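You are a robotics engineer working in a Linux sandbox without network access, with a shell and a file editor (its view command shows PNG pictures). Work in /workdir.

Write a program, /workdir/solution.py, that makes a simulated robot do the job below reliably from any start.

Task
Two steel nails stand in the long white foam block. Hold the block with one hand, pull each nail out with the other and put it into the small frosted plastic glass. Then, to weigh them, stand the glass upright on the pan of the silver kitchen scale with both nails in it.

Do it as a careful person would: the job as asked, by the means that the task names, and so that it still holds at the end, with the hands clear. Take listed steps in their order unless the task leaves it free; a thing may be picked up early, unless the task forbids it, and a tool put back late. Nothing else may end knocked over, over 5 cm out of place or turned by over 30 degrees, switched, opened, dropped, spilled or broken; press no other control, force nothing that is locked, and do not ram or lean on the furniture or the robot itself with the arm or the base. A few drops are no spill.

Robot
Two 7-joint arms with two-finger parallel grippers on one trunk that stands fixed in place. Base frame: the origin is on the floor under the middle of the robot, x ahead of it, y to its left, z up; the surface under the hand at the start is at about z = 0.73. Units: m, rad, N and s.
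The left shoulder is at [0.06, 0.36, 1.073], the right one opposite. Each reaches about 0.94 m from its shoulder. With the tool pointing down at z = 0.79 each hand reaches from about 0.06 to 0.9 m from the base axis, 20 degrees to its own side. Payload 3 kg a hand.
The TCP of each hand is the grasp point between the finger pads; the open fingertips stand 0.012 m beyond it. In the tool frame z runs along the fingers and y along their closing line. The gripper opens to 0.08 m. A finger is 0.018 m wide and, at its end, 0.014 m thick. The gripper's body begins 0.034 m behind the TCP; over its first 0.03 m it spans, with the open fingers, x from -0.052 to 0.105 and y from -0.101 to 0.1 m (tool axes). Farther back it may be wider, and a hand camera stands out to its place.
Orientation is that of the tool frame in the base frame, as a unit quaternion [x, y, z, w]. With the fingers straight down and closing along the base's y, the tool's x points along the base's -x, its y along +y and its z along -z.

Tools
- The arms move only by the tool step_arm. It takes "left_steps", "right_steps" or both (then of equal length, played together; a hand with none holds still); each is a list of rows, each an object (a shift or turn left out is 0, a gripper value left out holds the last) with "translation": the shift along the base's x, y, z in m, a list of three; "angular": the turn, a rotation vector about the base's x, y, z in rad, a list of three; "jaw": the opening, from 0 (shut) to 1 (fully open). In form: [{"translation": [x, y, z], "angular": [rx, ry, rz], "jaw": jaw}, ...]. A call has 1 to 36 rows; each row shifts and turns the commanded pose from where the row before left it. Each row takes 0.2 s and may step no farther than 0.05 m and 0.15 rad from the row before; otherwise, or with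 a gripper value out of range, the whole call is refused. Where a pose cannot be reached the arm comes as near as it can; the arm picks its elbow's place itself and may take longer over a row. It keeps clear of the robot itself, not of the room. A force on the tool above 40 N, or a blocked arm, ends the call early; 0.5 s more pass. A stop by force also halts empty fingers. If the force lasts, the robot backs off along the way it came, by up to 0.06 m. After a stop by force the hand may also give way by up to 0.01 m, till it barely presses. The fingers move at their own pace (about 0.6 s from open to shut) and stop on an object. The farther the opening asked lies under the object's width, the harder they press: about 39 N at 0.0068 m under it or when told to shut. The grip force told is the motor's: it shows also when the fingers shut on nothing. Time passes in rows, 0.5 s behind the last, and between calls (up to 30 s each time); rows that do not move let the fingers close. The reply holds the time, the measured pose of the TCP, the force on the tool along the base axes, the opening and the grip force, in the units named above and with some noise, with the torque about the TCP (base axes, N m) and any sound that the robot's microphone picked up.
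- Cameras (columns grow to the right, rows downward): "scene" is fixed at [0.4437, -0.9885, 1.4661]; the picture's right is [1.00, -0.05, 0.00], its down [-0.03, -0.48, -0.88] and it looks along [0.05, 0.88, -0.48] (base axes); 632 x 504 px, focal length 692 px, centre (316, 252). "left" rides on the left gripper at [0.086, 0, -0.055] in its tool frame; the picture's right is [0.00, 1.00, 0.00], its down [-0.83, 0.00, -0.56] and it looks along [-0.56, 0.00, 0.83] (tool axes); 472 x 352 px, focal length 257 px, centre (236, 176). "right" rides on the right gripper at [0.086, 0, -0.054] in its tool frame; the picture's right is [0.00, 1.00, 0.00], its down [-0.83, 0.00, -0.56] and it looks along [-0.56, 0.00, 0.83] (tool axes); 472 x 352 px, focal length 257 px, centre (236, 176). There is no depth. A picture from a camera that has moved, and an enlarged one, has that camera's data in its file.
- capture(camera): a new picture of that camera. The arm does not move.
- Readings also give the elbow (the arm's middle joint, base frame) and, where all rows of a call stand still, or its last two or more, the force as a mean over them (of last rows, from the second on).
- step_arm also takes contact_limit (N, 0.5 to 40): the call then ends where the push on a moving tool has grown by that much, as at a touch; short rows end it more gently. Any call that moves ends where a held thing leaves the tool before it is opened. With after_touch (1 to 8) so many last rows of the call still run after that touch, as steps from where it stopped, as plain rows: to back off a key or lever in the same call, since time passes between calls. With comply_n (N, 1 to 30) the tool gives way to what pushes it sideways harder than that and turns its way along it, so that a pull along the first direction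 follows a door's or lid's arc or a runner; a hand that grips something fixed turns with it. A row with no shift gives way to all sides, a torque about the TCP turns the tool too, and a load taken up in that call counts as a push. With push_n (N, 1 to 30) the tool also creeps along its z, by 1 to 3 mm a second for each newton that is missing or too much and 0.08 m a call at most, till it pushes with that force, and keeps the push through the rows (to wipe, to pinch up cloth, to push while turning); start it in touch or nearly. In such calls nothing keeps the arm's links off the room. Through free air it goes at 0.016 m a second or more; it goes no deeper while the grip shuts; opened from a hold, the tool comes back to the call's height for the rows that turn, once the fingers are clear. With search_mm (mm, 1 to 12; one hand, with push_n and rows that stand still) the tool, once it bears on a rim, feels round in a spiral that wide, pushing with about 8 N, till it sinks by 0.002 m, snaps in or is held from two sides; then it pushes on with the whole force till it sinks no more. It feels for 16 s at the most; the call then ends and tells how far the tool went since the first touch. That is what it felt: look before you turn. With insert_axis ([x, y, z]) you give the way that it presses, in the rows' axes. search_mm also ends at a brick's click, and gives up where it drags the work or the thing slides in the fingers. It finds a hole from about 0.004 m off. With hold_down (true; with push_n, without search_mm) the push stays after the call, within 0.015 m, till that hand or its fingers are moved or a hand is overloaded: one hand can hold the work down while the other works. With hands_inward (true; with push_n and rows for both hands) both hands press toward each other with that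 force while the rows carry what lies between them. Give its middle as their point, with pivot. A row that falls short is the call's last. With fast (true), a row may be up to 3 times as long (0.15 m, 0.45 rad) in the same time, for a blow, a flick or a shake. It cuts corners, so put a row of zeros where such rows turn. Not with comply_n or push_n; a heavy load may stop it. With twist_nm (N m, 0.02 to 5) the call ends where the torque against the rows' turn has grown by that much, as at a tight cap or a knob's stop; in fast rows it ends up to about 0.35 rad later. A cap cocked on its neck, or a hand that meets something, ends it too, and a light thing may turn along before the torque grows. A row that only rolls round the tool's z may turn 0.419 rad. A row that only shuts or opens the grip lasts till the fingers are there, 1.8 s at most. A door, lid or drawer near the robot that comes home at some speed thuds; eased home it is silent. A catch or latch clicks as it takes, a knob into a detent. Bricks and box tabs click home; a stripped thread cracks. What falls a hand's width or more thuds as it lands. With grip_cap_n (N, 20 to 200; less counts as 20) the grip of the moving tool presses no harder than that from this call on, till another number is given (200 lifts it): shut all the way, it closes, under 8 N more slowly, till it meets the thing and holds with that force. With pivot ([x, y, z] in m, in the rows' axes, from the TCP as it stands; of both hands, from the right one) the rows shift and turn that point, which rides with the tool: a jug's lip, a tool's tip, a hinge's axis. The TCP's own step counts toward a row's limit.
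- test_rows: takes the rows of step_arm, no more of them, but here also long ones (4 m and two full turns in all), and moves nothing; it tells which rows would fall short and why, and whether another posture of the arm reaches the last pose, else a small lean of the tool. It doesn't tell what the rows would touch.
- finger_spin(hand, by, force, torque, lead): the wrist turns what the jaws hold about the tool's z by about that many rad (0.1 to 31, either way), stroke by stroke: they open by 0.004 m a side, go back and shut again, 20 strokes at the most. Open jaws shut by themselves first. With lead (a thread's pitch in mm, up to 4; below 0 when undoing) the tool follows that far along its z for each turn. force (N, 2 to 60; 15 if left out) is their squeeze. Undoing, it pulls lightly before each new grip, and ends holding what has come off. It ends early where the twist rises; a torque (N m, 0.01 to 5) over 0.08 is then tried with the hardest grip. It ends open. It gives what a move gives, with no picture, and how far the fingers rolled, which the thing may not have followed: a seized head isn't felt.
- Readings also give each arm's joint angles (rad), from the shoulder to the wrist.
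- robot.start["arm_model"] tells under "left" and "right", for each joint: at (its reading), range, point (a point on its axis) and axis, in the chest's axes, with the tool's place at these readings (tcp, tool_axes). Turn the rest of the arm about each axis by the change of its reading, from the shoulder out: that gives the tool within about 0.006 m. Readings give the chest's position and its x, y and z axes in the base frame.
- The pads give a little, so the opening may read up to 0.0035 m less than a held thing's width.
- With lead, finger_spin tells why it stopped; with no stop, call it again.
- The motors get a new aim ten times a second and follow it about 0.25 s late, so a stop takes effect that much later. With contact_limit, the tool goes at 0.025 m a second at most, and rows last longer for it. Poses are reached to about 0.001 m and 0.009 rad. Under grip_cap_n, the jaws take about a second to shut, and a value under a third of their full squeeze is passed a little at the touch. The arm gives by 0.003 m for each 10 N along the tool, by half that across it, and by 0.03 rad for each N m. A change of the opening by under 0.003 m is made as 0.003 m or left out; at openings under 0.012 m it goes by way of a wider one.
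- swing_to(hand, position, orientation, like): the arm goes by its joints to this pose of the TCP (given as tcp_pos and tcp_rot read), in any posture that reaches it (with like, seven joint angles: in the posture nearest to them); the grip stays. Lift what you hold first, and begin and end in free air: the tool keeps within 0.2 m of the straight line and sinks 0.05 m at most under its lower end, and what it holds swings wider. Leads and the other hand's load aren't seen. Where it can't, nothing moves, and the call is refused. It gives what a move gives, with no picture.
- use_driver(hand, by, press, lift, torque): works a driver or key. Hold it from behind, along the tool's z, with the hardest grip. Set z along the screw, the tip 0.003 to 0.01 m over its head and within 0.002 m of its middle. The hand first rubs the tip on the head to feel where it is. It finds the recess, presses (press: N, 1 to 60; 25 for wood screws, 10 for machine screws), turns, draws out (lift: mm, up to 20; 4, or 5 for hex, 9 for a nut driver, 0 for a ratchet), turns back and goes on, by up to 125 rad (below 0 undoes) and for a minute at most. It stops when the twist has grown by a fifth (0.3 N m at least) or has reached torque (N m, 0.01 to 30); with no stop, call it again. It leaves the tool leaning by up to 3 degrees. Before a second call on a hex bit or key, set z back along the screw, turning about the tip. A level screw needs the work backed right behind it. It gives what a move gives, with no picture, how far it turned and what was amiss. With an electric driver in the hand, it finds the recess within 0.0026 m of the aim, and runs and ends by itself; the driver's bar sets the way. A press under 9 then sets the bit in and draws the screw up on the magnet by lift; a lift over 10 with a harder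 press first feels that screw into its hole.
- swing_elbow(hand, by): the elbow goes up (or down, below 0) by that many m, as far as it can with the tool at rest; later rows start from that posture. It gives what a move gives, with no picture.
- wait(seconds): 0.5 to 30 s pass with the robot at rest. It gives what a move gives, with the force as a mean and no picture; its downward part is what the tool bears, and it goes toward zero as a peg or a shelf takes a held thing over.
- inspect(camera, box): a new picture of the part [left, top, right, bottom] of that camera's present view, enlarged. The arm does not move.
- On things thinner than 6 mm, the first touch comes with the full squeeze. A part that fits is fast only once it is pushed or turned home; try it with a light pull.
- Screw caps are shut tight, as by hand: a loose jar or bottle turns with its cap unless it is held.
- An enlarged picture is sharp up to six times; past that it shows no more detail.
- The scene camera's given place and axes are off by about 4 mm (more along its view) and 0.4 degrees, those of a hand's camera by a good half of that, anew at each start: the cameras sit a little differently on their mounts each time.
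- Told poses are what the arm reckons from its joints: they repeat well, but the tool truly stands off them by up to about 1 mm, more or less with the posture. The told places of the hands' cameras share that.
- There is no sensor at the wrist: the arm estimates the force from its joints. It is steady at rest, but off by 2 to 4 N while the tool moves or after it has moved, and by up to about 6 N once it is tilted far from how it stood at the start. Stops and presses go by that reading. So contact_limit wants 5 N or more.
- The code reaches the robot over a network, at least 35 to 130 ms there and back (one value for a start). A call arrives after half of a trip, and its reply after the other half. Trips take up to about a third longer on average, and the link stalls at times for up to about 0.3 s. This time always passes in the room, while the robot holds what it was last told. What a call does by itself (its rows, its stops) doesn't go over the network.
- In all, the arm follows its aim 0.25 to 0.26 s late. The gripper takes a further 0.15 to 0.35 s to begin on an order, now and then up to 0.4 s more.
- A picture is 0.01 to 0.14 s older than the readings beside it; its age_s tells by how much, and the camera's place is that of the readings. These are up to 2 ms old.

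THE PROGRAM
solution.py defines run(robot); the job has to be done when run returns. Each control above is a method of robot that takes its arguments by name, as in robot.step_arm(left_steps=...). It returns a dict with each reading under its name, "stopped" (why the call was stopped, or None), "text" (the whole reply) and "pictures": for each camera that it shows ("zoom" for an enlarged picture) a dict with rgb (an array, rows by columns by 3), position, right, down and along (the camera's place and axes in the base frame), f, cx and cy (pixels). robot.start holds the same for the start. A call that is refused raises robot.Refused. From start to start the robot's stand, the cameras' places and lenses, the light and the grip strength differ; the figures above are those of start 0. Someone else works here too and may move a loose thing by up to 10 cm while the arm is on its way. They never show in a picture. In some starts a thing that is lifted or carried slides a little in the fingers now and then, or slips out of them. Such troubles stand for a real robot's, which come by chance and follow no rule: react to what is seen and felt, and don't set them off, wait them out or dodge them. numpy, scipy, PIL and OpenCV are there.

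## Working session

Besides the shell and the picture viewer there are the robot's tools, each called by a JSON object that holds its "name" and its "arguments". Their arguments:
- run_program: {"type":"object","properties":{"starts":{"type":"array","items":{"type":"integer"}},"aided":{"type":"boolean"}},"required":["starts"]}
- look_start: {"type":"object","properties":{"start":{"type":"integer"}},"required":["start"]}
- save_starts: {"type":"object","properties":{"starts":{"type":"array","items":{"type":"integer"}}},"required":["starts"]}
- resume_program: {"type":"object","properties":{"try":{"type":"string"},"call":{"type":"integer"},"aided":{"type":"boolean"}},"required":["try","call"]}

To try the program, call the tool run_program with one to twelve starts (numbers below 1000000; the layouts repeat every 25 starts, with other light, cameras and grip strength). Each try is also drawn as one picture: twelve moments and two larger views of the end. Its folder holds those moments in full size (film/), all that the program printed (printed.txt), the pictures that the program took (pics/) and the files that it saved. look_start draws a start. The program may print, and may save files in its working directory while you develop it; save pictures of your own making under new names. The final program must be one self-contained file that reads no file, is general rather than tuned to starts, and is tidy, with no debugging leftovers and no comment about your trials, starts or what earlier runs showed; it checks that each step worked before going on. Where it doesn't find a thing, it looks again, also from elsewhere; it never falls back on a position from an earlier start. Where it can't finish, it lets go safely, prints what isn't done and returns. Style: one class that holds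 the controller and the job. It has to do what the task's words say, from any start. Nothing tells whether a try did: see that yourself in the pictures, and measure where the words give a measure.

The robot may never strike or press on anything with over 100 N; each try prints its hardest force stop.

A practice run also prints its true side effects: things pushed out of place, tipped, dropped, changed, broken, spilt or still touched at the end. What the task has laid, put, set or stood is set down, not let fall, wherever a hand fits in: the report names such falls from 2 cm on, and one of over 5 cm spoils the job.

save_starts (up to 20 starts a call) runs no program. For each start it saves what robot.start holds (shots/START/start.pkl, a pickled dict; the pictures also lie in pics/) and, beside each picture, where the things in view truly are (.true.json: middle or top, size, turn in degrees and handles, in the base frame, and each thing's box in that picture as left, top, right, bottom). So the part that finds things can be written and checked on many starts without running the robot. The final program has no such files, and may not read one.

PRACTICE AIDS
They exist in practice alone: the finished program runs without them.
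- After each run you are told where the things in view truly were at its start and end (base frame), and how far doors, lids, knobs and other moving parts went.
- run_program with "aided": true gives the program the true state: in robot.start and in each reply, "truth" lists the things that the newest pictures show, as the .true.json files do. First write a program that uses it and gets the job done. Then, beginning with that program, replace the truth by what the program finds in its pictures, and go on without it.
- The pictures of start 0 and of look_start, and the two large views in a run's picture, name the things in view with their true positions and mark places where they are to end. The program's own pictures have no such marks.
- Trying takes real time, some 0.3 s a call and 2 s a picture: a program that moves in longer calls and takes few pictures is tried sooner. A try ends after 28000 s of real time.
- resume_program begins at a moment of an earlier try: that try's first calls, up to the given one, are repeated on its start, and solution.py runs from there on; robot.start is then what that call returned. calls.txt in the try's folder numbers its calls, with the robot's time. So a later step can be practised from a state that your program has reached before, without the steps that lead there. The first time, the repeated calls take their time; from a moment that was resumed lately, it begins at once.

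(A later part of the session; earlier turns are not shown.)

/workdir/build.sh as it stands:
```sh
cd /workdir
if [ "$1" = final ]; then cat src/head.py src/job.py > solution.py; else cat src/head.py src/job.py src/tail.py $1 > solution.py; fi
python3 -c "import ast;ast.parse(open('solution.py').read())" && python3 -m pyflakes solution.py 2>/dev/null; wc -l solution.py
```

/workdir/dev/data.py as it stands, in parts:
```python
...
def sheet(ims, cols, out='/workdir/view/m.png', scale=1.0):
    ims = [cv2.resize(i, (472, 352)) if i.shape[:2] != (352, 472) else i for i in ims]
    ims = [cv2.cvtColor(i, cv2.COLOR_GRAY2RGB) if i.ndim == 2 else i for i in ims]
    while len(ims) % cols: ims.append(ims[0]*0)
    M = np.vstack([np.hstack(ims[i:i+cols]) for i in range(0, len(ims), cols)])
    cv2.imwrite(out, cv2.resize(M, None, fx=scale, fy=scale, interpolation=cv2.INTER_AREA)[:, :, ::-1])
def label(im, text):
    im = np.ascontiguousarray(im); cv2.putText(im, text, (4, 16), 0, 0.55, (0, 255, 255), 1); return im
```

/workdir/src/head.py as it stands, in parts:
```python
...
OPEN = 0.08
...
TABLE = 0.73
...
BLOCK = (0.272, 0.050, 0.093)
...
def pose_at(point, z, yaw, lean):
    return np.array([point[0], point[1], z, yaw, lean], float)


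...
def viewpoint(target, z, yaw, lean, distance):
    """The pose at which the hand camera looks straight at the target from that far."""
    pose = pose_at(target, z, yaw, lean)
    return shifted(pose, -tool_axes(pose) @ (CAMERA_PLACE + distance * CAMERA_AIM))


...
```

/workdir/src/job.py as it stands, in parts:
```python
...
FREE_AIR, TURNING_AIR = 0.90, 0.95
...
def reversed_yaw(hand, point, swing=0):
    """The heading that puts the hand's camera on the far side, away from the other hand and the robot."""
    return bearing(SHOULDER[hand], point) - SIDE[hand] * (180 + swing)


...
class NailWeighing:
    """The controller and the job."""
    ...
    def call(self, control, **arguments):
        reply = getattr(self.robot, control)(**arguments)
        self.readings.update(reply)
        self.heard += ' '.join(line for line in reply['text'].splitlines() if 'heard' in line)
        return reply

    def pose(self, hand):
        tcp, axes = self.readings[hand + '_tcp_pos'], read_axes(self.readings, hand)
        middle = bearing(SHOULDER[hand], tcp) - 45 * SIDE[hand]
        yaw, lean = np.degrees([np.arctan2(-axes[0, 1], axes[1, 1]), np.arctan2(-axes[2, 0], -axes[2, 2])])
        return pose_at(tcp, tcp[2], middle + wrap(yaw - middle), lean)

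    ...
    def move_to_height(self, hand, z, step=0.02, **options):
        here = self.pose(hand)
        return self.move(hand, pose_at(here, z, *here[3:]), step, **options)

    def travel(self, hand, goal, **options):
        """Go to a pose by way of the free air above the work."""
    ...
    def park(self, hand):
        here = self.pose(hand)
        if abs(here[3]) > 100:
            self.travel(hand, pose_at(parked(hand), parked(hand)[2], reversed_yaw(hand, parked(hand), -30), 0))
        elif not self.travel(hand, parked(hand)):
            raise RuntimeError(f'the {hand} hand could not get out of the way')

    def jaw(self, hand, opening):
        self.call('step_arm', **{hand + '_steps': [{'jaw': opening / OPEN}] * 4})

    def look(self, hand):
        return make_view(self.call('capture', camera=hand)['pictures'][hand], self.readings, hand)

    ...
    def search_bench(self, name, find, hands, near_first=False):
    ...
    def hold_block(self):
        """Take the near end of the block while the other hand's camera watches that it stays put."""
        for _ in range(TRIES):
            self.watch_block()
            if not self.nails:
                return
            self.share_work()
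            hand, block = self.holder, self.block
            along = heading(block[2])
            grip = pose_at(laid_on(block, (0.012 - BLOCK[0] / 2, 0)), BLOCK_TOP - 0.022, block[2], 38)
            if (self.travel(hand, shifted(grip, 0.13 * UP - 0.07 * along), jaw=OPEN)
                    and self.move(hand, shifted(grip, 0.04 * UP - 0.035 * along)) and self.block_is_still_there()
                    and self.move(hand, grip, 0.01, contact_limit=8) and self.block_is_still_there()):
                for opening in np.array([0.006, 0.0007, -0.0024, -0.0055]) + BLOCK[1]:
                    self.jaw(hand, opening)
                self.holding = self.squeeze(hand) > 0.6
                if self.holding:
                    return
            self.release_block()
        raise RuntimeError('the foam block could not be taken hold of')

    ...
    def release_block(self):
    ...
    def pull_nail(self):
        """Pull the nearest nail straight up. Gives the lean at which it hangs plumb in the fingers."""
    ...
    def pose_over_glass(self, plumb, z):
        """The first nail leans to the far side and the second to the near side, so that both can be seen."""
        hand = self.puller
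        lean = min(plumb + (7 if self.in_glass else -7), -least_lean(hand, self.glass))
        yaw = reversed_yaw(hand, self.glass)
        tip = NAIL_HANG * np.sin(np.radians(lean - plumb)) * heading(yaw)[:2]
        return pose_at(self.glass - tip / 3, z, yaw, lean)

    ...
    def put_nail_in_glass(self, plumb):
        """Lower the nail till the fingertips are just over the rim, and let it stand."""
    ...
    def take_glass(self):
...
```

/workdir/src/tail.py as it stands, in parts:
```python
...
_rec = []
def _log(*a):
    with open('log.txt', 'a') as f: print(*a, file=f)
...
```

{"name": "run_program", "arguments": {"starts": [18,25,14], "aided": true}}

```text
start 18: the program ran to its end; ended at 491 s after 227 calls; force stops 0; side effects: foam block is still touched; picture: runs/019_start18/film.png
truly, at the start (base frame, m): polystyrene foam block middle [0.75, 0.05, 0.776], turned -180.0 degrees; frosted plastic glass middle [0.75, -0.1, 0.763], turned 90.0 degrees; kitchen scale pan top [0.412, -0.03, 0.748], turned 90.0 degrees; wooden cube middle [0.52, -0.362, 0.75], turned 98.0 degrees; plastic bowl middle [0.62, -0.23, 0.761], turned 90.0 degrees; plastic bowl middle [0.506, 0.324, 0.761], turned 90.0 degrees; steel nail middle [0.701, 0.053, 0.835], turned -180.0 degrees; funnel middle [0.35, -0.25, 0.792], turned 110.0 degrees; wooden cube middle [0.645, -0.445, 0.75], turned 102.0 degrees; wooden cube middle [0.705, -0.375, 0.75], turned 60.0 degrees; steel nail middle [0.795, 0.052, 0.835], turned -180.0 degrees; wooden cube middle [0.615, -0.505, 0.75], turned 117.0 degrees; kitchen scale tare button middle [0.516, 0.025, 0.749], slid to -0.0 (shut 0.0, open 0.002); sorting tray middle [0.37, -0.46, 0.745], turned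 93.0 degrees; teaspoon middle [0.39, 0.14, 0.737], turned 170.0 degrees; wooden cube middle [0.51, -0.552, 0.75], turned 68.0 degrees
truly, at the end (base frame, m): polystyrene foam block middle [0.771, 0.043, 0.777], turned 180.0 degrees; frosted plastic glass middle [0.75, -0.1, 0.763], turned 90.0 degrees; steel nail middle [0.722, 0.046, 0.833], turned -176.0 degrees; kitchen scale tare button middle [0.516, 0.025, 0.749], slid to -0.0 (shut 0.0, open 0.002); steel nail middle [0.816, 0.045, 0.833], turned -180.0 degrees; kitchen scale middle [0.43, -0.03, 0.739], turned 90.0 degrees; plastic bowl middle [0.62, -0.23, 0.761], turned 90.0 degrees; teaspoon middle [0.39, 0.14, 0.737], turned 170.0 degrees; plastic bowl middle [0.506, 0.324, 0.761], turned 90.0 degrees; wooden cube middle [0.705, -0.375, 0.75], turned 60.0 degrees; funnel middle [0.35, -0.25, 0.792], turned 110.0 degrees; plastic spoon middle [0.932, 0.346, 0.785], turned 31.0 degrees; large plastic mug middle [0.949, 0.34, 0.773], turned -60.0 degrees
truly, parts that move: kitchen scale tare button slides from 0 (shut) to 2 (open) mm: -0 at the start, -0 to -0 on the way, -0 at the end; measuring tape hook slides from 0 (shut) to 45 (open) mm: -0 at the start, -0 to -0 on the way, -0 at the end

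start 25: the program ran to its end; ended at 470 s after 227 calls; force stops 0; side effects: foam block is still touched; picture: runs/019_start25/film.png
truly, at the start (base frame, m): polystyrene foam block middle [0.75, 0.1, 0.776], turned -180.0 degrees; frosted plastic glass middle [0.75, -0.05, 0.763], turned 90.0 degrees; kitchen scale pan top [0.412, 0.02, 0.748], turned 90.0 degrees; steel nail middle [0.701, 0.103, 0.835], turned -180.0 degrees; steel nail middle [0.795, 0.102, 0.835], turned -180.0 degrees; plastic bowl middle [0.62, -0.18, 0.761], turned 90.0 degrees; plastic bowl middle [0.506, 0.374, 0.761], turned 90.0 degrees; wooden cube middle [0.705, -0.325, 0.75], turned 60.0 degrees; wooden cube middle [0.52, -0.312, 0.75], turned 98.0 degrees; wooden cube middle [0.645, -0.395, 0.75], turned 102.0 degrees; kitchen scale tare button middle [0.516, 0.075, 0.749], slid to -0.0 (shut 0.0, open 0.002); wooden cube middle [0.615, -0.455, 0.75], turned 117.0 degrees; teaspoon middle [0.39, 0.19, 0.737], turned 170.0 degrees; plastic spoon middle [0.932, 0.396, 0.785], turned 31.0 degrees; funnel middle [0.35, -0.2, 0.792], turned 110.0 degrees; large plastic mug middle [0.949, 0.39, 0.773], turned -60.0 degrees
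truly, at the end (base frame, m): polystyrene foam block middle [0.773, 0.092, 0.776], turned 180.0 degrees; frosted plastic glass middle [0.75, -0.05, 0.763], turned 90.0 degrees; steel nail middle [0.726, 0.094, 0.833], turned 157.0 degrees; steel nail middle [0.819, 0.093, 0.833], turned 173.0 degrees; kitchen scale middle [0.43, 0.02, 0.739], turned 90.0 degrees; plastic bowl middle [0.62, -0.18, 0.761], turned 90.0 degrees; plastic bowl middle [0.506, 0.374, 0.761], turned 90.0 degrees; wooden cube middle [0.705, -0.325, 0.75], turned 60.0 degrees; funnel middle [0.35, -0.2, 0.792], turned 110.0 degrees; wooden cube middle [0.52, -0.312, 0.75], turned 98.0 degrees; plastic spoon middle [0.932, 0.396, 0.785], turned 31.0 degrees; large plastic mug middle [0.949, 0.39, 0.773], turned -60.0 degrees
truly, parts that move: kitchen scale tare button slides from 0 (shut) to 2 (open) mm: -0 at the start, -0 to -0 on the way, -0 at the end

start 14: the program ran to its end; ended at 499 s after 227 calls; force stops 0; side effects: foam block is still touched; picture: runs/019_start14/film.png
truly, at the start (base frame, m): polystyrene foam block middle [0.75, 0.15, 0.776], turned -180.0 degrees; frosted plastic glass middle [0.75, 0.0, 0.763], turned 90.0 degrees; kitchen scale pan top [0.412, 0.07, 0.748], turned 90.0 degrees; plastic bowl middle [0.62, -0.13, 0.761], turned 90.0 degrees; wooden cube middle [0.52, -0.262, 0.75], turned 98.0 degrees; wooden cube middle [0.705, -0.275, 0.75], turned 60.0 degrees; wooden cube middle [0.645, -0.345, 0.75], turned 102.0 degrees; plastic bowl middle [0.506, 0.424, 0.761], turned 90.0 degrees; wooden cube middle [0.615, -0.405, 0.75], turned 117.0 degrees; teaspoon middle [0.39, 0.24, 0.737], turned 170.0 degrees;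 steel nail middle [0.701, 0.153, 0.835], turned -180.0 degrees; kitchen scale tare button middle [0.516, 0.125, 0.749], slid to -0.0 (shut 0.0, open 0.002); wooden cube middle [0.51, -0.452, 0.75], turned 68.0 degrees; wooden cube middle [0.715, -0.46, 0.75], turned 131.0 degrees; sorting tray middle [0.37, -0.36, 0.745], turned 93.0 degrees; crumpled tissue middle [0.357, 0.545, 0.747], its own corners [[0.382, 0.6, 0.752], [0.391, 0.606, 0.759], [0.292, 0.575, 0.739], [0.296, 0.576, 0.734]], 28% lying open
truly, at the end (base frame, m): polystyrene foam block middle [0.767, 0.153, 0.777], turned 180.0 degrees; frosted plastic glass middle [0.75, 0.0, 0.763], turned 90.0 degrees; kitchen scale pan top [0.412, 0.07, 0.748], turned 90.0 degrees; steel nail middle [0.718, 0.155, 0.833], turned 178.0 degrees; kitchen scale tare button middle [0.516, 0.125, 0.749], slid to -0.0 (shut 0.0, open 0.002); steel nail middle [0.811, 0.154, 0.833], turned -180.0 degrees; kitchen scale middle [0.43, 0.07, 0.739], turned 90.0 degrees; teaspoon middle [0.39, 0.24, 0.737], turned 170.0 degrees; plastic bowl middle [0.62, -0.13, 0.761], turned 90.0 degrees; plastic bowl middle [0.506, 0.424, 0.761], turned 90.0 degrees; wooden cube middle [0.705, -0.275, 0.75], turned 60.0 degrees; funnel middle [0.35, -0.15, 0.792], turned 110.0 degrees; plastic spoon middle [0.933, 0.446, 0.785], turned 31.0 degrees; wooden cube middle [0.52, -0.262, 0.75], turned 98.0 degrees; large plastic mug middle [0.949, 0.439, 0.773], turned -60.0 degrees
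truly, parts that move: kitchen scale tare button slides from 0 (shut) to 2 (open) mm: -0 at the start, -0 to -0 on the way, -0 at the end
```

```bash
cd /workdir; grep -h RES runs/019_*/log.txt | sort -s -k2,2
```

```text
RES a low [43.7, 44.6, 44.9, 44.4, 45.1, 43.9, 43.4, 44.4, 45.1, 43.9] pops 1 flicker 0 force 2.9
RES a low [38.9, 39.2, 39.2, 45.1, 45.1, 46.2, 45.6, 38.9, 42.3, 45.1] pops 0 flicker 0 force 2.3
RES a low [42.3, 42.5, 44.5, 43.6, 43.2, 42.1, 42.3, 43.0, 43.0, 41.9] pops 0 flicker 0 force 2.3
RES b low [43.4, 43.4, 43.9, 42.7, 36.0, 43.7, 43.0, 42.7, 43.7, 43.9] pops 0 flicker 0 force 3.5
RES b low [37.5, 37.8, 39.8, 43.4, 44.0, 43.7, 44.0, 44.2, 43.7, 44.2] pops 0 flicker 2 force 3.8
RES b low [42.1, 40.9, 42.3, 40.3, 41.6, 41.2, 41.6, 42.3, 41.0, 41.2] pops 0 flicker 0 force 2.9
RES c low [42.0, 42.2, 43.0, 42.7, 42.0, 42.7, 43.0, 42.7, 42.7, 42.7] pops 1 flicker 0 force 4.0
RES c low [42.6, 42.8, 43.4, 42.8, 43.7, 37.2, 42.3, 37.2, 43.1, 37.2] pops 0 flicker 0 force 3.1
RES c low [40.5, 40.0, 40.1, 42.5, 40.3, 35.3, 35.3, 40.0, 40.3, 40.1] pops 0 flicker 0 force 3.1
RES d low [42.0, 35.0, 42.0, 41.8, 42.0, 42.0, 42.0, 41.8, 41.8, 42.0] pops 1 flicker 0 force 4.3
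RES d low [42.3, 41.7, 40.0, 36.4, 42.6, 42.3, 42.3, 42.0, 41.7, 42.3] pops 0 flicker 0 force 3.3
RES d low [39.8, 40.1, 39.6, 34.6, 34.6, 34.7, 41.4, 39.2, 34.4, 40.0] pops 2 flicker 0 force 3.8
RES e low [44.4, 44.6, 45.1, 44.6, 42.7, 44.6, 44.9, 44.4, 44.4, 45.1] pops 0 flicker 0 force 3.4
RES e low [38.6, 44.8, 38.6, 38.4, 43.4, 44.2, 38.6, 45.4, 44.8, 44.2] pops 1 flicker 1 force 3.0
RES e low [41.8, 44.3, 42.5, 42.1, 43.6, 41.9, 42.5, 41.6, 42.5, 42.7] pops 0 flicker 0 force 2.5
RES f low [43.2, 43.2, 43.0, 43.2, 42.2, 42.5, 42.0, 43.2, 42.7, 43.2] pops 1 flicker 0 force 3.6
RES f low [43.1, 42.0, 37.2, 43.1, 43.7, 43.7, 44.0, 43.4, 37.5, 43.4] pops 0 flicker 0 force 2.9
RES f low [40.5, 41.8, 41.0, 43.7, 41.2, 41.8, 41.2, 40.3, 41.0, 40.3] pops 0 flicker 1 force 3.2
RES g low [41.0, 40.8, 42.0, 41.5, 40.8, 41.8, 42.0, 41.5, 38.4, 44.4] pops 0 flicker 0 force 4.6
RES g low [42.0, 42.0, 42.0, 42.0, 42.6, 42.0, 41.7, 36.7, 42.3, 36.7] pops 0 flicker 0 force 3.4
RES g low [40.0, 40.0, 41.8, 39.1, 41.6, 39.8, 39.1, 40.0, 39.8, 41.4] pops 0 flicker 0 force 3.9
```

```bash
cd /workdir; for d in runs/016_* runs/017_*; do echo -n "$(basename $d) "; grep -E "carry_glass>move|take_glass>jaw|set_down" $d/log.txt | tail -n +2 | sed -E 's/^[^[]*\[ *[-0-9.]+ +[-0-9.]+ +([0-9.]+) *\].* w [0-9.]+\/([0-9.]+) g [0-9.]+\/([0-9.]+).*/\1 \2 \3/' | tr '\n' '|'; grep -E "put_nail_in_glass>(travel>)?move " $d/log.txt | sed -E 's/.* w [0-9.]+\/0.00([0-9.]+) g [0-9.]+\/([0-9]+).*/\1:\2/' | tr '\n' ' '; echo; done
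cat > dev/pics.py <<'EOF'
import sys,pickle,glob; sys.path.insert(0,'/workdir/dev')
from data import sheet,label
# usage: pics.py cols scale run:i,j,k ...
ims=[]
for a in sys.argv[3:]:
    run,idx=a.split(':'); R=pickle.load(open(glob.glob(f'/workdir/runs/{run}/rec.pkl')[0],'rb'))
    for i in (range(len(R)) if idx=='' else map(int,idx.split(','))): ims.append(label(R[i]['pic']['rgb'].copy(),f"{run[-7:]} {i} t{R[i]['read']['clock']}"))
sheet(ims,int(sys.argv[1]),scale=float(sys.argv[2]))
EOF
grep "pic " runs/017_start19/log.txt | tail -12;  python3 dev/pics.py 4 0.8 017_start19:15,17,18,21 017_start20:15,17,18,21 017_start22:15,17,18,21
```

```text
016_start13 0.783 0.0554 7.5|0.813 0.0554 6.6|0.813 0.0554 6.8|0.8 0.0554 6.5|26:28 26:28 26:28 26:27 24:27 24:28 24:28 
017_start14 0.783 0.055 8.0|0.813 0.055 8.1|0.813 0.055 7.6|0.8 0.055 7.7|24:40 24:39 24:39 24:40 24:39 24:40 
017_start15 0.782 0.0556 6.5|0.813 0.0556 6.4|0.813 0.0556 6.7|0.8 0.0556 5.9|24:20 24:21 24:21 24:21 24:20 24:21 
017_start16 0.782 0.0552 6.0|0.813 0.0552 5.7|0.813 0.0552 6.3|0.8 0.0552 5.8|24:22 24:22 24:23 24:23 24:23 24:23 
017_start17 0.783 0.0548 10.1|0.813 0.0548 11.3|0.813 0.0548 11.0|0.801 0.0548 10.7|24:44 24:43 24:44 24:44 24:44 24:44 
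017_start18 0.782 0.0554 7.9|0.813 0.0554 8.0|0.813 0.0554 7.6|0.8 0.0554 7.3|25:19 25:20 25:20 25:20 25:19 25:20 
017_start19 0.785 0.0556 6.8|0.81 0.0562 0.2|0.814 0.0556 6.5|0.801 0.0554 6.7|27:23 27:22 27:23 24:22 24:22 24:23 
017_start20 0.782 0.0551 11.9|0.813 0.0551 12.8|0.813 0.0551 12.2|0.801 0.0551 11.6|25:33 25:33 25:33 25:32 25:33 25:32 
017_start21 0.782 0.0554 9.7|0.813 0.0554 9.7|0.813 0.0554 9.1|0.8 0.0554 8.8|26:33 26:32 26:32 26:32 26:33 26:33 26:33 
017_start22 0.786 0.0555 10.0|0.811 0.0555 10.3|0.812 0.0555 10.2|0.802 0.0555 10.6|25:35 25:34 25:34 25:34 25:35 25:34 
017_start23 0.783 0.0547 11.0|0.813 0.0547 11.0|0.813 0.0547 11.2|0.801 0.0547 11.0|25:31 25:32 25:32 25:32 25:32 25:31 
017_start24 0.784 0.0554 8.7|0.812 0.0554 9.0|0.812 0.0554 9.0|0.802 0.0554 8.9|27:24 27:24 27:24 23:24 23:24 23:23 
017_start25 0.784 0.0549 12.0|0.812 0.0549 12.1|0.813 0.0549 12.0|0.802 0.0549 12.4|25:35 25:35 25:36 23:36 23:35 23:35 
      pic 15 right fill_glass>count_nails_in_glass>look
      pic 16 right fill_glass>count_nails_in_glass>magnify
      pic 17 left search_bench>first_sight>look
      pic 18 right glass_is_still_there>first_sight>look
      pic 19 right glass_is_still_there>first_sight>look
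      pic 20 left carry_glass>pan_is_still_there>look
      pic 21 left carry_glass>pan_is_still_there>look
      pic 22 right glass_is_still_there>first_sight>look
      pic 23 left weigh>pan_is_still_there>look
      pic 24 right glass_is_still_there>first_sight>look
      pic 25 right weigh>count_nails_in_glass>look
      pic 26 right weigh>count_nails_in_glass>magnify
```

View /workdir/view/m.png

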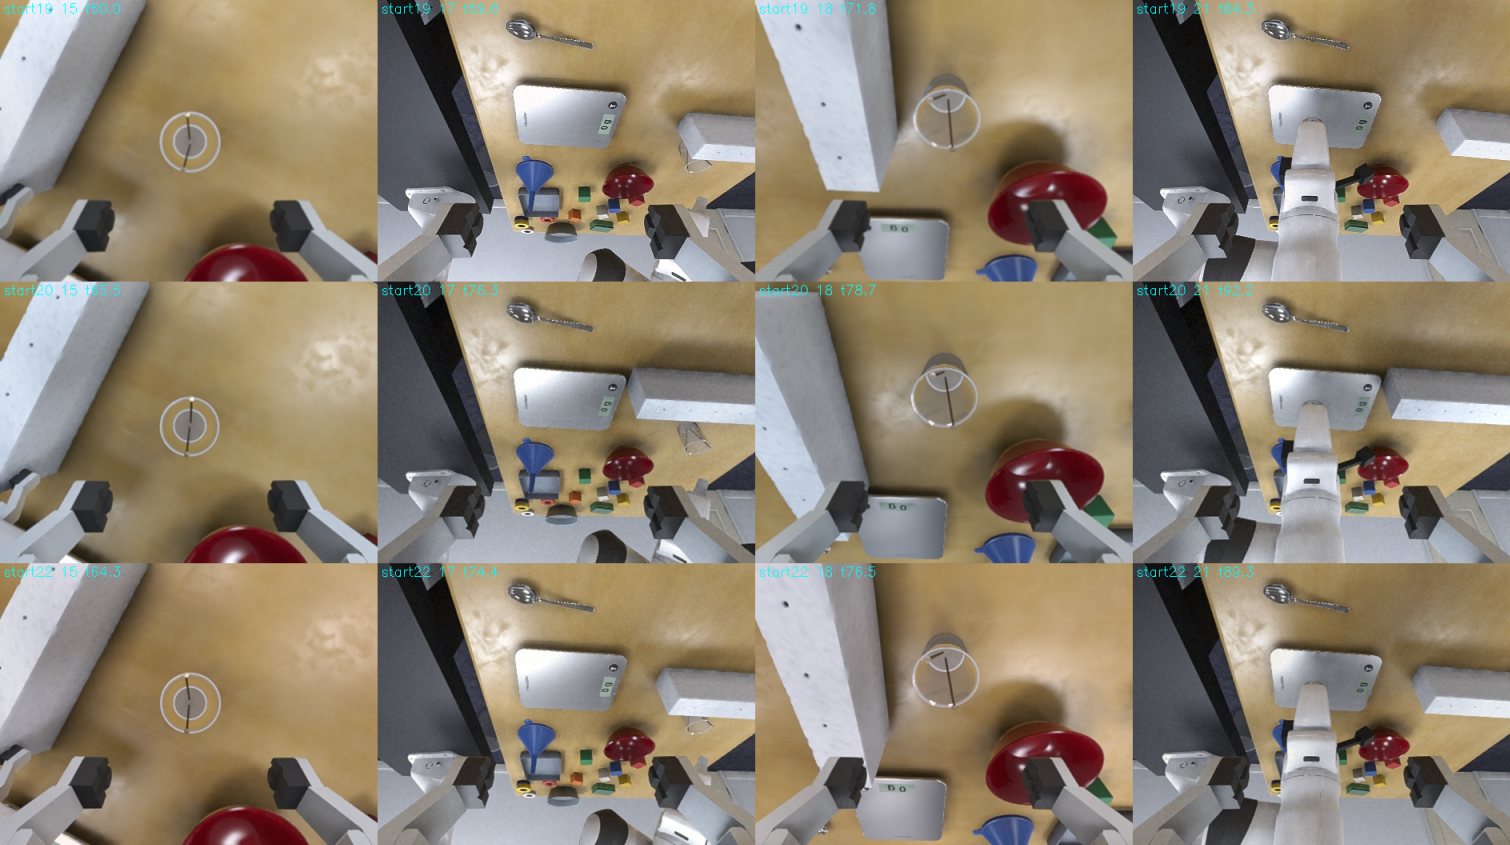

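```bash
cd /workdir; python3 - <<'EOF'
s=open('src/job.py').read()
s=s.replace("""                for opening in np.array([0.006, 0.0007, -0.0024, -0.0055]) + BLOCK[1]:
                    self.jaw(hand, opening)
""","""                self.jaw(hand, BLOCK[1] + 0.016)
                self.jaw(hand, BLOCK[1] - 0.008)
""")
open('src/job.py','w').write(s)
EOF
cat > src/x2.py <<'EOF'

def run(robot):
    c = NailWeighing(robot)
    rng = np.random.default_rng(int(robot.start['left_tcp_pos'][0]*1e4))
    def truth(tag):
        _log('TRUTH', tag, [(t['name'][:7], t['centre'], t.get('tilt'), t.get('yaw')) for t in c.readings['truth'] if t['name'] in ('steel nail', 'frosted plastic glass')])
    def views(place, tag):
        for d, lean in ((0.36, -34), (0.22, -34), (0.25, -10)):
            c.travel('right', viewpoint(place, TABLE, reversed_yaw('right', place), lean, d+0.04), jaw=OPEN); c.look('right'); _rec[-1]['tag'] = tag
        truth(tag)
    try:
        c.park('left'); c.block = c.search_bench('b', find_block, ('right','left')); c.glass = c.search_bench('g', find_glass, ('right','left'))
        c.hold_block()
        plumb = c.pull_nail(); c.put_nail_in_glass(plumb); c.in_glass = 1
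        plumb = c.pull_nail()
        here = c.pose('right'); f = rng.choice([0, 0.3, 0.6, 0.85]); goal = here + f*(c.pose_over_glass(plumb, FREE_AIR) - here)
        rows = c.rows('right', [goal, c.pose_over_glass(plumb, FREE_AIR)], 0.02); k = max(0, int(f*len(rows))-3); rows[k]['jaw'] = 0.15
        c.call('step_arm', right_steps=rows)
        c.release_block(); _log('f', f); views((here[:2] + c.glass)/2, 'nail')
        c.pan = c.search_bench('scale', find_pan, [c.holder], near_first=True)
        c.take_glass(); z = rng.choice([0.813, 0.813, 0.89]); c.move_to_height('right', z)
        here = c.pose('right'); rows = c.rows('right', [pose_at(c.pan, z, *here[3:])], 0.02); k = rng.integers(0, 11); rows[k]['jaw'] = 0.8
        c.call('step_arm', right_steps=rows[:k+6]); _log('z', z, 'k', k); place = c.pose('right')[:2] + [0.03, 0]
        views(place, 'glass')
    except Exception: _log(_tb.format_exc())
    _pickle.dump(_rec, open('rec.pkl', 'wb'))
EOF
sh build.sh src/x2.py
```

```text
913 solution.py
```

{"name": "run_program", "arguments": {"starts": [0,1,2,3,4,5,6,7], "aided": true}}

```text
start 0: the program ran to its end; ended at 84 s after 68 calls; force stops 0; side effects: glass tipped; picture: runs/020_start0/film.png
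truly, at the start (base frame, m): polystyrene foam block middle [0.75, 0.1, 0.776], turned -180.0 degrees; frosted plastic glass middle [0.75, -0.05, 0.763], turned 90.0 degrees; kitchen scale pan top [0.412, 0.02, 0.748], turned 90.0 degrees; plastic bowl middle [0.62, -0.18, 0.761], turned 90.0 degrees; wooden cube middle [0.52, -0.312, 0.75], turned 98.0 degrees; wooden cube middle [0.705, -0.325, 0.75], turned 60.0 degrees; steel nail middle [0.701, 0.103, 0.835], turned -180.0 degrees; funnel middle [0.35, -0.2, 0.792], turned 110.0 degrees; plastic bowl middle [0.506, 0.374, 0.761], turned 90.0 degrees; wooden cube middle [0.645, -0.395, 0.75], turned 102.0 degrees; kitchen scale tare button middle [0.516, 0.075, 0.749], slid to -0.0 (shut 0.0, open 0.002); kitchen scale middle [0.43, 0.02, 0.739], turned 90.0 degrees; teaspoon middle [0.39, 0.19, 0.737], turned 170.0 degrees; steel nail middle [0.795, 0.102, 0.835], turned -180.0 degrees; wooden cube middle [0.615, -0.455, 0.75], turned 117.0 degrees; sorting tray middle [0.37, -0.41, 0.745], turned 93.0 degrees
truly, at the end (base frame, m): polystyrene foam block middle [0.751, 0.102, 0.776], turned -180.0 degrees; frosted plastic glass middle [0.606, -0.021, 0.756], turned 89.0 degrees; kitchen scale pan top [0.412, 0.02, 0.748], turned 90.0 degrees; kitchen scale tare button middle [0.516, 0.075, 0.749], slid to -0.0 (shut 0.0, open 0.002); kitchen scale middle [0.43, 0.02, 0.739], turned 90.0 degrees; steel nail middle [0.621, -0.02, 0.734], turned 83.0 degrees; teaspoon middle [0.39, 0.19, 0.737], turned 170.0 degrees; plastic bowl middle [0.62, -0.18, 0.761], turned 90.0 degrees; plastic bowl middle [0.506, 0.374, 0.761], turned 90.0 degrees; funnel middle [0.35, -0.2, 0.792], turned 110.0 degrees; steel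 nail middle [0.795, 0.005, 0.732], turned -162.0 degrees; crumpled tissue middle [0.357, 0.495, 0.747], its own corners [[0.381, 0.55, 0.752], [0.391, 0.556, 0.759], [0.292, 0.525, 0.739], [0.296, 0.526, 0.734]], 28% lying open; deep plastic plate middle [0.338, 0.485, 0.746], turned 90.0 degrees; wooden cube middle [0.52, -0.312, 0.75], turned 98.0 degrees
truly, parts that move: kitchen scale tare button slides from 0 (shut) to 2 (open) mm: -0 at the start, -0 to -0 on the way, -0 at the end

start 1: the program ran to its end; ended at 85 s after 68 calls; force stops 0; side effects: glass tipped; glass was dropped, not set down; frosted plastic glass was let fall 11 cm into its place; picture: runs/020_start1/film.png
truly, at the start (base frame, m): polystyrene foam block middle [0.75, 0.05, 0.776], turned -180.0 degrees; frosted plastic glass middle [0.75, -0.1, 0.763], turned 90.0 degrees; kitchen scale pan top [0.412, -0.03, 0.748], turned 90.0 degrees; plastic bowl middle [0.62, -0.23, 0.761], turned 90.0 degrees; wooden cube middle [0.52, -0.362, 0.75], turned 98.0 degrees; wooden cube middle [0.705, -0.375, 0.75], turned 60.0 degrees; steel nail middle [0.701, 0.053, 0.835], turned -180.0 degrees; wooden cube middle [0.645, -0.445, 0.75], turned 102.0 degrees; plastic bowl middle [0.506, 0.324, 0.761], turned 90.0 degrees; wooden cube middle [0.615, -0.505, 0.75], turned 117.0 degrees; kitchen scale tare button middle [0.516, 0.025, 0.749], slid to -0.0 (shut 0.0, open 0.002); funnel middle [0.35, -0.25, 0.792], turned 110.0 degrees; steel nail middle [0.795, 0.052, 0.835], turned -180.0 degrees; teaspoon middle [0.39, 0.14, 0.737], turned 170.0 degrees; wooden cube middle [0.51, -0.552, 0.75], turned 68.0 degrees; wooden cube middle [0.715, -0.56, 0.75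], turned 131.0 degrees
truly, at the end (base frame, m): polystyrene foam block middle [0.75, 0.048, 0.776], turned 180.0 degrees; frosted plastic glass middle [0.615, -0.097, 0.756], turned 108.0 degrees; kitchen scale pan top [0.412, -0.03, 0.748], turned 90.0 degrees; kitchen scale tare button middle [0.516, 0.025, 0.749], slid to -0.0 (shut 0.0, open 0.002); kitchen scale middle [0.43, -0.03, 0.739], turned 90.0 degrees; steel nail middle [0.734, -0.067, 0.732], turned 86.0 degrees; plastic bowl middle [0.62, -0.23, 0.761], turned 90.0 degrees; teaspoon middle [0.39, 0.14, 0.737], turned 170.0 degrees; plastic bowl middle [0.506, 0.324, 0.761], turned 90.0 degrees; steel nail middle [0.782, -0.015, 0.732], turned -59.0 degrees; crumpled tissue middle [0.357, 0.445, 0.747], its own corners [[0.381, 0.5, 0.752], [0.391, 0.506, 0.759], [0.292, 0.475, 0.739], [0.296, 0.476, 0.734]], 28% lying open; deep plastic plate middle [0.338, 0.435, 0.746], turned 90.0 degrees; funnel middle [0.35, -0.25, 0.792], turned 110.0 degrees; wooden cube middle [0.52, -0.362, 0.75], turned 98.0 degrees; wooden cube middle [0.705, -0.375, 0.75], turned 60.0 degrees
truly, parts that move: kitchen scale tare button slides from 0 (shut) to 2 (open) mm: -0 at the start, -0 to -0 on the way, -0 at the end

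start 2: the program ran to its end; ended at 91 s after 68 calls; force stops 0; side effects: none; picture: runs/020_start2/film.png
truly, at the start (base frame, m): polystyrene foam block middle [0.75, 0.15, 0.776], turned -180.0 degrees; frosted plastic glass middle [0.75, 0.0, 0.763], turned 90.0 degrees; kitchen scale pan top [0.412, 0.07, 0.748], turned 90.0 degrees; plastic bowl middle [0.62, -0.13, 0.761], turned 90.0 degrees; plastic bowl middle [0.506, 0.424, 0.761], turned 90.0 degrees; wooden cube middle [0.705, -0.275, 0.75], turned 60.0 degrees; wooden cube middle [0.52, -0.262, 0.75], turned 98.0 degrees; wooden cube middle [0.645, -0.345, 0.75], turned 102.0 degrees; steel nail middle [0.701, 0.153, 0.835], turned -180.0 degrees; steel nail middle [0.795, 0.152, 0.835], turned -180.0 degrees; wooden cube middle [0.615, -0.405, 0.75], turned 117.0 degrees; crumpled tissue middle [0.357, 0.545, 0.747], its own corners [[0.381, 0.6, 0.752], [0.391, 0.606, 0.759], [0.292, 0.575, 0.739], [0.296, 0.576, 0.734]], 28% lying open; teaspoon middle [0.39, 0.24, 0.737], turned 170.0 degrees; kitchen scale tare button middle [0.516, 0.125, 0.749], slid to -0.0 (shut 0.0, open 0.002); deep plastic plate middle [0.338, 0.535, 0.746], turned 90.0 degrees; funnel middle [0.35, -0.15, 0.792], turned 110.0 degrees
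truly, at the end (base frame, m): polystyrene foam block middle [0.75, 0.15, 0.776], turned -180.0 degrees; frosted plastic glass middle [0.58, 0.035, 0.763], turned 89.0 degrees; kitchen scale pan top [0.412, 0.07, 0.748], turned 90.0 degrees; steel nail middle [0.566, 0.03, 0.769], turned 142.0 degrees; kitchen scale tare button middle [0.516, 0.125, 0.749], slid to -0.0 (shut 0.0, open 0.002); kitchen scale middle [0.43, 0.07, 0.739], turned 90.0 degrees; plastic bowl middle [0.62, -0.13, 0.761], turned 90.0 degrees; teaspoon middle [0.39, 0.24, 0.737], turned 170.0 degrees; plastic bowl middle [0.506, 0.424, 0.761], turned 90.0 degrees; steel nail middle [0.825, 0.077, 0.732], turned -103.0 degrees; funnel middle [0.35, -0.15, 0.792], turned 110.0 degrees; wooden cube middle [0.52, -0.262, 0.75], turned 98.0 degrees; crumpled tissue middle [0.357, 0.545, 0.747], its own corners [[0.381, 0.6, 0.752], [0.391, 0.606, 0.759], [0.292, 0.575, 0.739], [0.296, 0.576, 0.734]], 28% lying open; deep plastic plate middle [0.338, 0.535, 0.746], turned 90.0 degrees; wooden cube middle [0.705, -0.275, 0.75], turned 60.0 degrees
truly, parts that move: kitchen scale tare button slides from 0 (shut) to 2 (open) mm: -0 at the start, -0 to -0 on the way, -0 at the end

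start 3: the program ran to its end; ended at 90 s after 73 calls; force stops 0; side effects: glass tipped; frosted plastic glass was let fall 3 cm into its place; picture: runs/020_start3/film.png
truly, at the start (base frame, m): polystyrene foam block middle [0.75, 0.1, 0.776], turned -180.0 degrees; frosted plastic glass middle [0.75, -0.05, 0.763], turned 90.0 degrees; kitchen scale pan top [0.412, 0.02, 0.748], turned 90.0 degrees; plastic bowl middle [0.62, -0.18, 0.761], turned 90.0 degrees; wooden cube middle [0.52, -0.312, 0.75], turned 98.0 degrees; wooden cube middle [0.705, -0.325, 0.75], turned 60.0 degrees; wooden cube middle [0.645, -0.395, 0.75], turned 102.0 degrees; wooden cube middle [0.615, -0.455, 0.75], turned 117.0 degrees; plastic bowl middle [0.506, 0.374, 0.761], turned 90.0 degrees; teaspoon middle [0.39, 0.19, 0.737], turned 170.0 degrees; wooden cube middle [0.51, -0.502, 0.75], turned 68.0 degrees; funnel middle [0.35, -0.2, 0.792], turned 110.0 degrees; wooden cube middle [0.715, -0.51, 0.75], turned 131.0 degrees; kitchen scale tare button middle [0.516, 0.075, 0.749], slid to -0.0 (shut 0.0, open 0.002); sorting tray middle [0.37, -0.41, 0.745], turned 93.0 degrees; crumpled tissue middle [0.357, 0.495, 0.747], its own corners [[0.382, 0.55, 0.752], [0.391, 0.556, 0.759], [0.292, 0.525, 0.739], [0.296, 0.526, 0.734]], 28% lying open
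truly, at the end (base frame, m): polystyrene foam block middle [0.751, 0.104, 0.776], turned 180.0 degrees; frosted plastic glass middle [0.61, -0.012, 0.756], turned 90.0 degrees; kitchen scale pan top [0.412, 0.02, 0.748], turned 90.0 degrees; kitchen scale tare button middle [0.516, 0.075, 0.749], slid to -0.0 (shut 0.0, open 0.002); kitchen scale middle [0.43, 0.02, 0.739], turned 90.0 degrees; steel nail middle [0.635, -0.013, 0.734], turned -93.0 degrees; teaspoon middle [0.39, 0.19, 0.737], turned 170.0 degrees; plastic bowl middle [0.62, -0.18, 0.761], turned 90.0 degrees; plastic bowl middle [0.506, 0.374, 0.761], turned 90.0 degrees; funnel middle [0.35, -0.2, 0.792], turned 110.0 degrees; crumpled tissue middle [0.357, 0.495, 0.747], its own corners [[0.382, 0.55, 0.752], [0.391, 0.556, 0.759], [0.292, 0.525, 0.739], [0.296, 0.526, 0.734]], 28% lying open; deep plastic plate middle [0.338, 0.485, 0.746], turned 90.0 degrees; wooden cube middle [0.52, -0.312, 0.75], turned 98.0 degrees; wooden cube middle [0.705, -0.325, 0.75], turned 60.0 degrees
truly, parts that move: kitchen scale tare button slides from 0 (shut) to 2 (open) mm: -0 at the start, -0 to -0 on the way, -0 at the end

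start 4: the program ran to its end; ended at 85 s after 68 calls; force stops 0; side effects: frosted plastic glass was let fall 3 cm into its place; picture: runs/020_start4/film.png
truly, at the start (base frame, m): polystyrene foam block middle [0.75, 0.05, 0.776], turned -180.0 degrees; frosted plastic glass middle [0.75, -0.1, 0.763], turned 90.0 degrees; kitchen scale pan top [0.412, -0.03, 0.748], turned 90.0 degrees; steel nail middle [0.701, 0.053, 0.835], turned -180.0 degrees; plastic bowl middle [0.506, 0.324, 0.761], turned 90.0 degrees; steel nail middle [0.795, 0.052, 0.835], turned -180.0 degrees; kitchen scale tare button middle [0.516, 0.025, 0.749], slid to -0.0 (shut 0.0, open 0.002); plastic bowl middle [0.62, -0.23, 0.761], turned 90.0 degrees; teaspoon middle [0.39, 0.14, 0.737], turned 170.0 degrees; wooden cube middle [0.52, -0.362, 0.75], turned 98.0 degrees; funnel middle [0.35, -0.25, 0.792], turned 110.0 degrees; kitchen scale middle [0.43, -0.03, 0.739], turned 90.0 degrees; wooden cube middle [0.705, -0.375, 0.75], turned 60.0 degrees; wooden cube middle [0.645, -0.445, 0.75], turned 102.0 degrees; crumpled tissue middle [0.357, 0.445, 0.747], its own corners [[0.382, 0.5, 0.752], [0.391, 0.506, 0.759], [0.292, 0.475, 0.739], [0.296, 0.476, 0.734]], 28% lying open; plastic spoon middle [0.933, 0.346, 0.785], turned 31.0 degrees
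truly, at the end (base frame, m): polystyrene foam block middle [0.751, 0.051, 0.776], turned 179.0 degrees; frosted plastic glass middle [0.731, -0.093, 0.763], turned 90.0 degrees; kitchen scale pan top [0.412, -0.03, 0.748], turned 90.0 degrees; steel nail middle [0.751, -0.09, 0.77], turned 158.0 degrees; steel nail middle [0.805, -0.049, 0.732], turned -144.0 degrees; plastic bowl middle [0.62, -0.23, 0.761], turned 90.0 degrees; kitchen scale tare button middle [0.516, 0.025, 0.749], slid to -0.0 (shut 0.0, open 0.002); plastic bowl middle [0.506, 0.324, 0.761], turned 90.0 degrees; kitchen scale middle [0.43, -0.03, 0.739], turned 90.0 degrees; crumpled tissue middle [0.357, 0.445, 0.747], its own corners [[0.382, 0.5, 0.752], [0.391, 0.506, 0.759], [0.292, 0.475, 0.739], [0.296, 0.476, 0.734]], 28% lying open; teaspoon middle [0.39, 0.14, 0.737], turned 170.0 degrees; deep plastic plate middle [0.338, 0.435, 0.746], turned 90.0 degrees; wooden cube middle [0.705, -0.375, 0.75], turned 60.0 degrees; wooden cube middle [0.52, -0.362, 0.75], turned 98.0 degrees; wooden cube middle [0.645, -0.445, 0.75], turned 102.0 degrees; funnel middle [0.35, -0.25, 0.792], turned 110.0 degrees
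truly, parts that move: kitchen scale tare button slides from 0 (shut) to 2 (open) mm: -0 at the start, -0 to -0 on the way, -0 at the end

start 5: the program ran to its end; ended at 94 s after 72 calls; force stops 0; side effects: none; picture: runs/020_start5/film.png
truly, at the start (base frame, m): polystyrene foam block middle [0.75, 0.15, 0.776], turned -180.0 degrees; frosted plastic glass middle [0.75, 0.0, 0.763], turned 90.0 degrees; kitchen scale pan top [0.412, 0.07, 0.748], turned 90.0 degrees; plastic bowl middle [0.62, -0.13, 0.761], turned 90.0 degrees; plastic bowl middle [0.506, 0.424, 0.761], turned 90.0 degrees; steel nail middle [0.701, 0.153, 0.835], turned -180.0 degrees; wooden cube middle [0.705, -0.275, 0.75], turned 60.0 degrees; wooden cube middle [0.52, -0.262, 0.75], turned 98.0 degrees; wooden cube middle [0.645, -0.345, 0.75], turned 102.0 degrees; steel nail middle [0.795, 0.152, 0.835], turned -180.0 degrees; kitchen scale tare button middle [0.516, 0.125, 0.749], slid to -0.0 (shut 0.0, open 0.002); wooden cube middle [0.615, -0.405, 0.75], turned 117.0 degrees; teaspoon middle [0.39, 0.24, 0.737], turned 170.0 degrees; funnel middle [0.35, -0.15, 0.792], turned 110.0 degrees; crumpled tissue middle [0.357, 0.545, 0.747], its own corners [[0.381, 0.6, 0.752], [0.391, 0.606, 0.759], [0.292, 0.575, 0.739], [0.296, 0.576, 0.734]], 28% lying open; kitchen scale middle [0.43, 0.07, 0.739], turned 90.0 degrees
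truly, at the end (base frame, m): polystyrene foam block middle [0.751, 0.151, 0.776], turned -179.0 degrees; frosted plastic glass middle [0.537, 0.044, 0.781], turned 89.0 degrees; kitchen scale pan top [0.412, 0.07, 0.748], turned 90.0 degrees; steel nail middle [0.527, 0.035, 0.786], turned 171.0 degrees; kitchen scale tare button middle [0.516, 0.125, 0.749], slid to -0.0 (shut 0.0, open 0.002); kitchen scale middle [0.43, 0.07, 0.739], turned 90.0 degrees; teaspoon middle [0.39, 0.24, 0.737], turned 170.0 degrees; steel nail middle [0.733, 0.111, 0.732], turned 82.0 degrees; plastic bowl middle [0.62, -0.13, 0.761], turned 90.0 degrees; plastic bowl middle [0.506, 0.424, 0.761], turned 90.0 degrees; funnel middle [0.35, -0.15, 0.792], turned 110.0 degrees; crumpled tissue middle [0.357, 0.545, 0.747], its own corners [[0.381, 0.6, 0.752], [0.391, 0.606, 0.759], [0.292, 0.575, 0.739], [0.296, 0.576, 0.734]], 28% lying open; deep plastic plate middle [0.338, 0.535, 0.746], turned 90.0 degrees; wooden cube middle [0.52, -0.262, 0.75], turned 98.0 degrees
truly, parts that move: kitchen scale tare button slides from 0 (shut) to 2 (open) mm: -0 at the start, -0 to -0 on the way, -0 at the end

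start 6: the program ran to its end; ended at 92 s after 73 calls; force stops 0; side effects: glass was dropped, not set down; frosted plastic glass was let fall 11 cm into its place; picture: runs/020_start6/film.png
truly, at the start (base frame, m): polystyrene foam block middle [0.75, 0.1, 0.776], turned -180.0 degrees; frosted plastic glass middle [0.75, -0.05, 0.763], turned 90.0 degrees; kitchen scale pan top [0.412, 0.02, 0.748], turned 90.0 degrees; steel nail middle [0.701, 0.103, 0.835], turned -180.0 degrees; plastic bowl middle [0.62, -0.18, 0.761], turned 90.0 degrees; steel nail middle [0.795, 0.102, 0.835], turned -180.0 degrees; plastic bowl middle [0.506, 0.374, 0.761], turned 90.0 degrees; wooden cube middle [0.52, -0.312, 0.75], turned 98.0 degrees; kitchen scale tare button middle [0.516, 0.075, 0.749], slid to -0.0 (shut 0.0, open 0.002); funnel middle [0.35, -0.2, 0.792], turned 110.0 degrees; wooden cube middle [0.705, -0.325, 0.75], turned 60.0 degrees; wooden cube middle [0.645, -0.395, 0.75], turned 102.0 degrees; kitchen scale middle [0.43, 0.02, 0.739], turned 90.0 degrees; teaspoon middle [0.39, 0.19, 0.737], turned 170.0 degrees; wooden cube middle [0.615, -0.455, 0.75], turned 117.0 degrees; plastic spoon middle [0.932, 0.396, 0.785], turned 31.0 degrees
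truly, at the end (base frame, m): polystyrene foam block middle [0.75, 0.101, 0.776], turned 180.0 degrees; frosted plastic glass middle [0.73, -0.044, 0.763], turned 90.0 degrees; kitchen scale pan top [0.412, 0.02, 0.748], turned 90.0 degrees; steel nail middle [0.736, -0.053, 0.767], turned 178.0 degrees; steel nail middle [0.768, 0.022, 0.732], turned 163.0 degrees; plastic bowl middle [0.62, -0.18, 0.761], turned 90.0 degrees; kitchen scale tare button middle [0.516, 0.075, 0.749], slid to -0.0 (shut 0.0, open 0.002); plastic bowl middle [0.506, 0.374, 0.761], turned 90.0 degrees; teaspoon middle [0.39, 0.19, 0.737], turned 170.0 degrees; kitchen scale middle [0.43, 0.02, 0.739], turned 90.0 degrees; crumpled tissue middle [0.357, 0.495, 0.747], its own corners [[0.381, 0.55, 0.752], [0.391, 0.556, 0.759], [0.292, 0.525, 0.739], [0.296, 0.526, 0.734]], 28% lying open; wooden cube middle [0.705, -0.325, 0.75], turned 60.0 degrees; deep plastic plate middle [0.338, 0.485, 0.746], turned 90.0 degrees; wooden cube middle [0.52, -0.312, 0.75], turned 98.0 degrees; wooden cube middle [0.645, -0.395, 0.75], turned 102.0 degrees; funnel middle [0.35, -0.2, 0.792], turned 110.0 degrees
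truly, parts that move: kitchen scale tare button slides from 0 (shut) to 2 (open) mm: -0 at the start, -0 to -0 on the way, -0 at the end

start 7: the program ran to its end; ended at 90 s after 68 calls; force stops 0; side effects: glass was dropped, not set down; frosted plastic glass was let fall 10 cm into its place; picture: runs/020_start7/film.png
truly, at the start (base frame, m): polystyrene foam block middle [0.75, 0.05, 0.776], turned -180.0 degrees; frosted plastic glass middle [0.75, -0.1, 0.763], turned 90.0 degrees; kitchen scale pan top [0.412, -0.03, 0.748], turned 90.0 degrees; plastic bowl middle [0.62, -0.23, 0.761], turned 90.0 degrees; wooden cube middle [0.52, -0.362, 0.75], turned 98.0 degrees; funnel middle [0.35, -0.25, 0.792], turned 110.0 degrees; plastic bowl middle [0.506, 0.324, 0.761], turned 90.0 degrees; kitchen scale middle [0.43, -0.03, 0.739], turned 90.0 degrees; steel nail middle [0.701, 0.053, 0.835], turned -180.0 degrees; kitchen scale tare button middle [0.516, 0.025, 0.749], slid to -0.0 (shut 0.0, open 0.002); teaspoon middle [0.39, 0.14, 0.737], turned 170.0 degrees; wooden cube middle [0.705, -0.375, 0.75], turned 60.0 degrees; wooden cube middle [0.645, -0.445, 0.75], turned 102.0 degrees; sorting tray middle [0.37, -0.46, 0.745], turned 93.0 degrees; steel nail middle [0.795, 0.052, 0.835], turned -180.0 degrees; wooden cube middle [0.615, -0.505, 0.75], turned 117.0 degrees
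truly, at the end (base frame, m): polystyrene foam block middle [0.751, 0.053, 0.776], turned -180.0 degrees; frosted plastic glass middle [0.645, -0.074, 0.763], turned 101.0 degrees; kitchen scale pan top [0.412, -0.03, 0.748], turned 90.0 degrees; steel nail middle [0.648, -0.074, 0.764], turned -90.0 degrees; kitchen scale tare button middle [0.516, 0.025, 0.749], slid to -0.0 (shut 0.0, open 0.002); steel nail middle [0.796, 0.056, 0.833], turned -175.0 degrees; plastic bowl middle [0.62, -0.23, 0.761], turned 90.0 degrees; kitchen scale middle [0.43, -0.03, 0.739], turned 90.0 degrees; plastic bowl middle [0.506, 0.324, 0.761], turned 90.0 degrees; crumpled tissue middle [0.357, 0.445, 0.747], its own corners [[0.382, 0.5, 0.752], [0.391, 0.506, 0.759], [0.292, 0.475, 0.739], [0.296, 0.476, 0.734]], 28% lying open; teaspoon middle [0.39, 0.14, 0.737], turned 170.0 degrees; deep plastic plate middle [0.338, 0.435, 0.746], turned 90.0 degrees; funnel middle [0.35, -0.25, 0.792], turned 110.0 degrees; wooden cube middle [0.52, -0.362, 0.75], turned 98.0 degrees; wooden cube middle [0.705, -0.375, 0.75], turned 60.0 degrees; wooden cube middle [0.645, -0.445, 0.75], turned 102.0 degrees
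truly, parts that move: kitchen scale tare button slides from 0 (shut) to 2 (open) mm: -0 at the start, -0 to -0 on the way, -0 at the end; measuring tape hook slides from 0 (shut) to 45 (open) mm: -0 at the start, -0 to -0 on the way, -0 at the end
```

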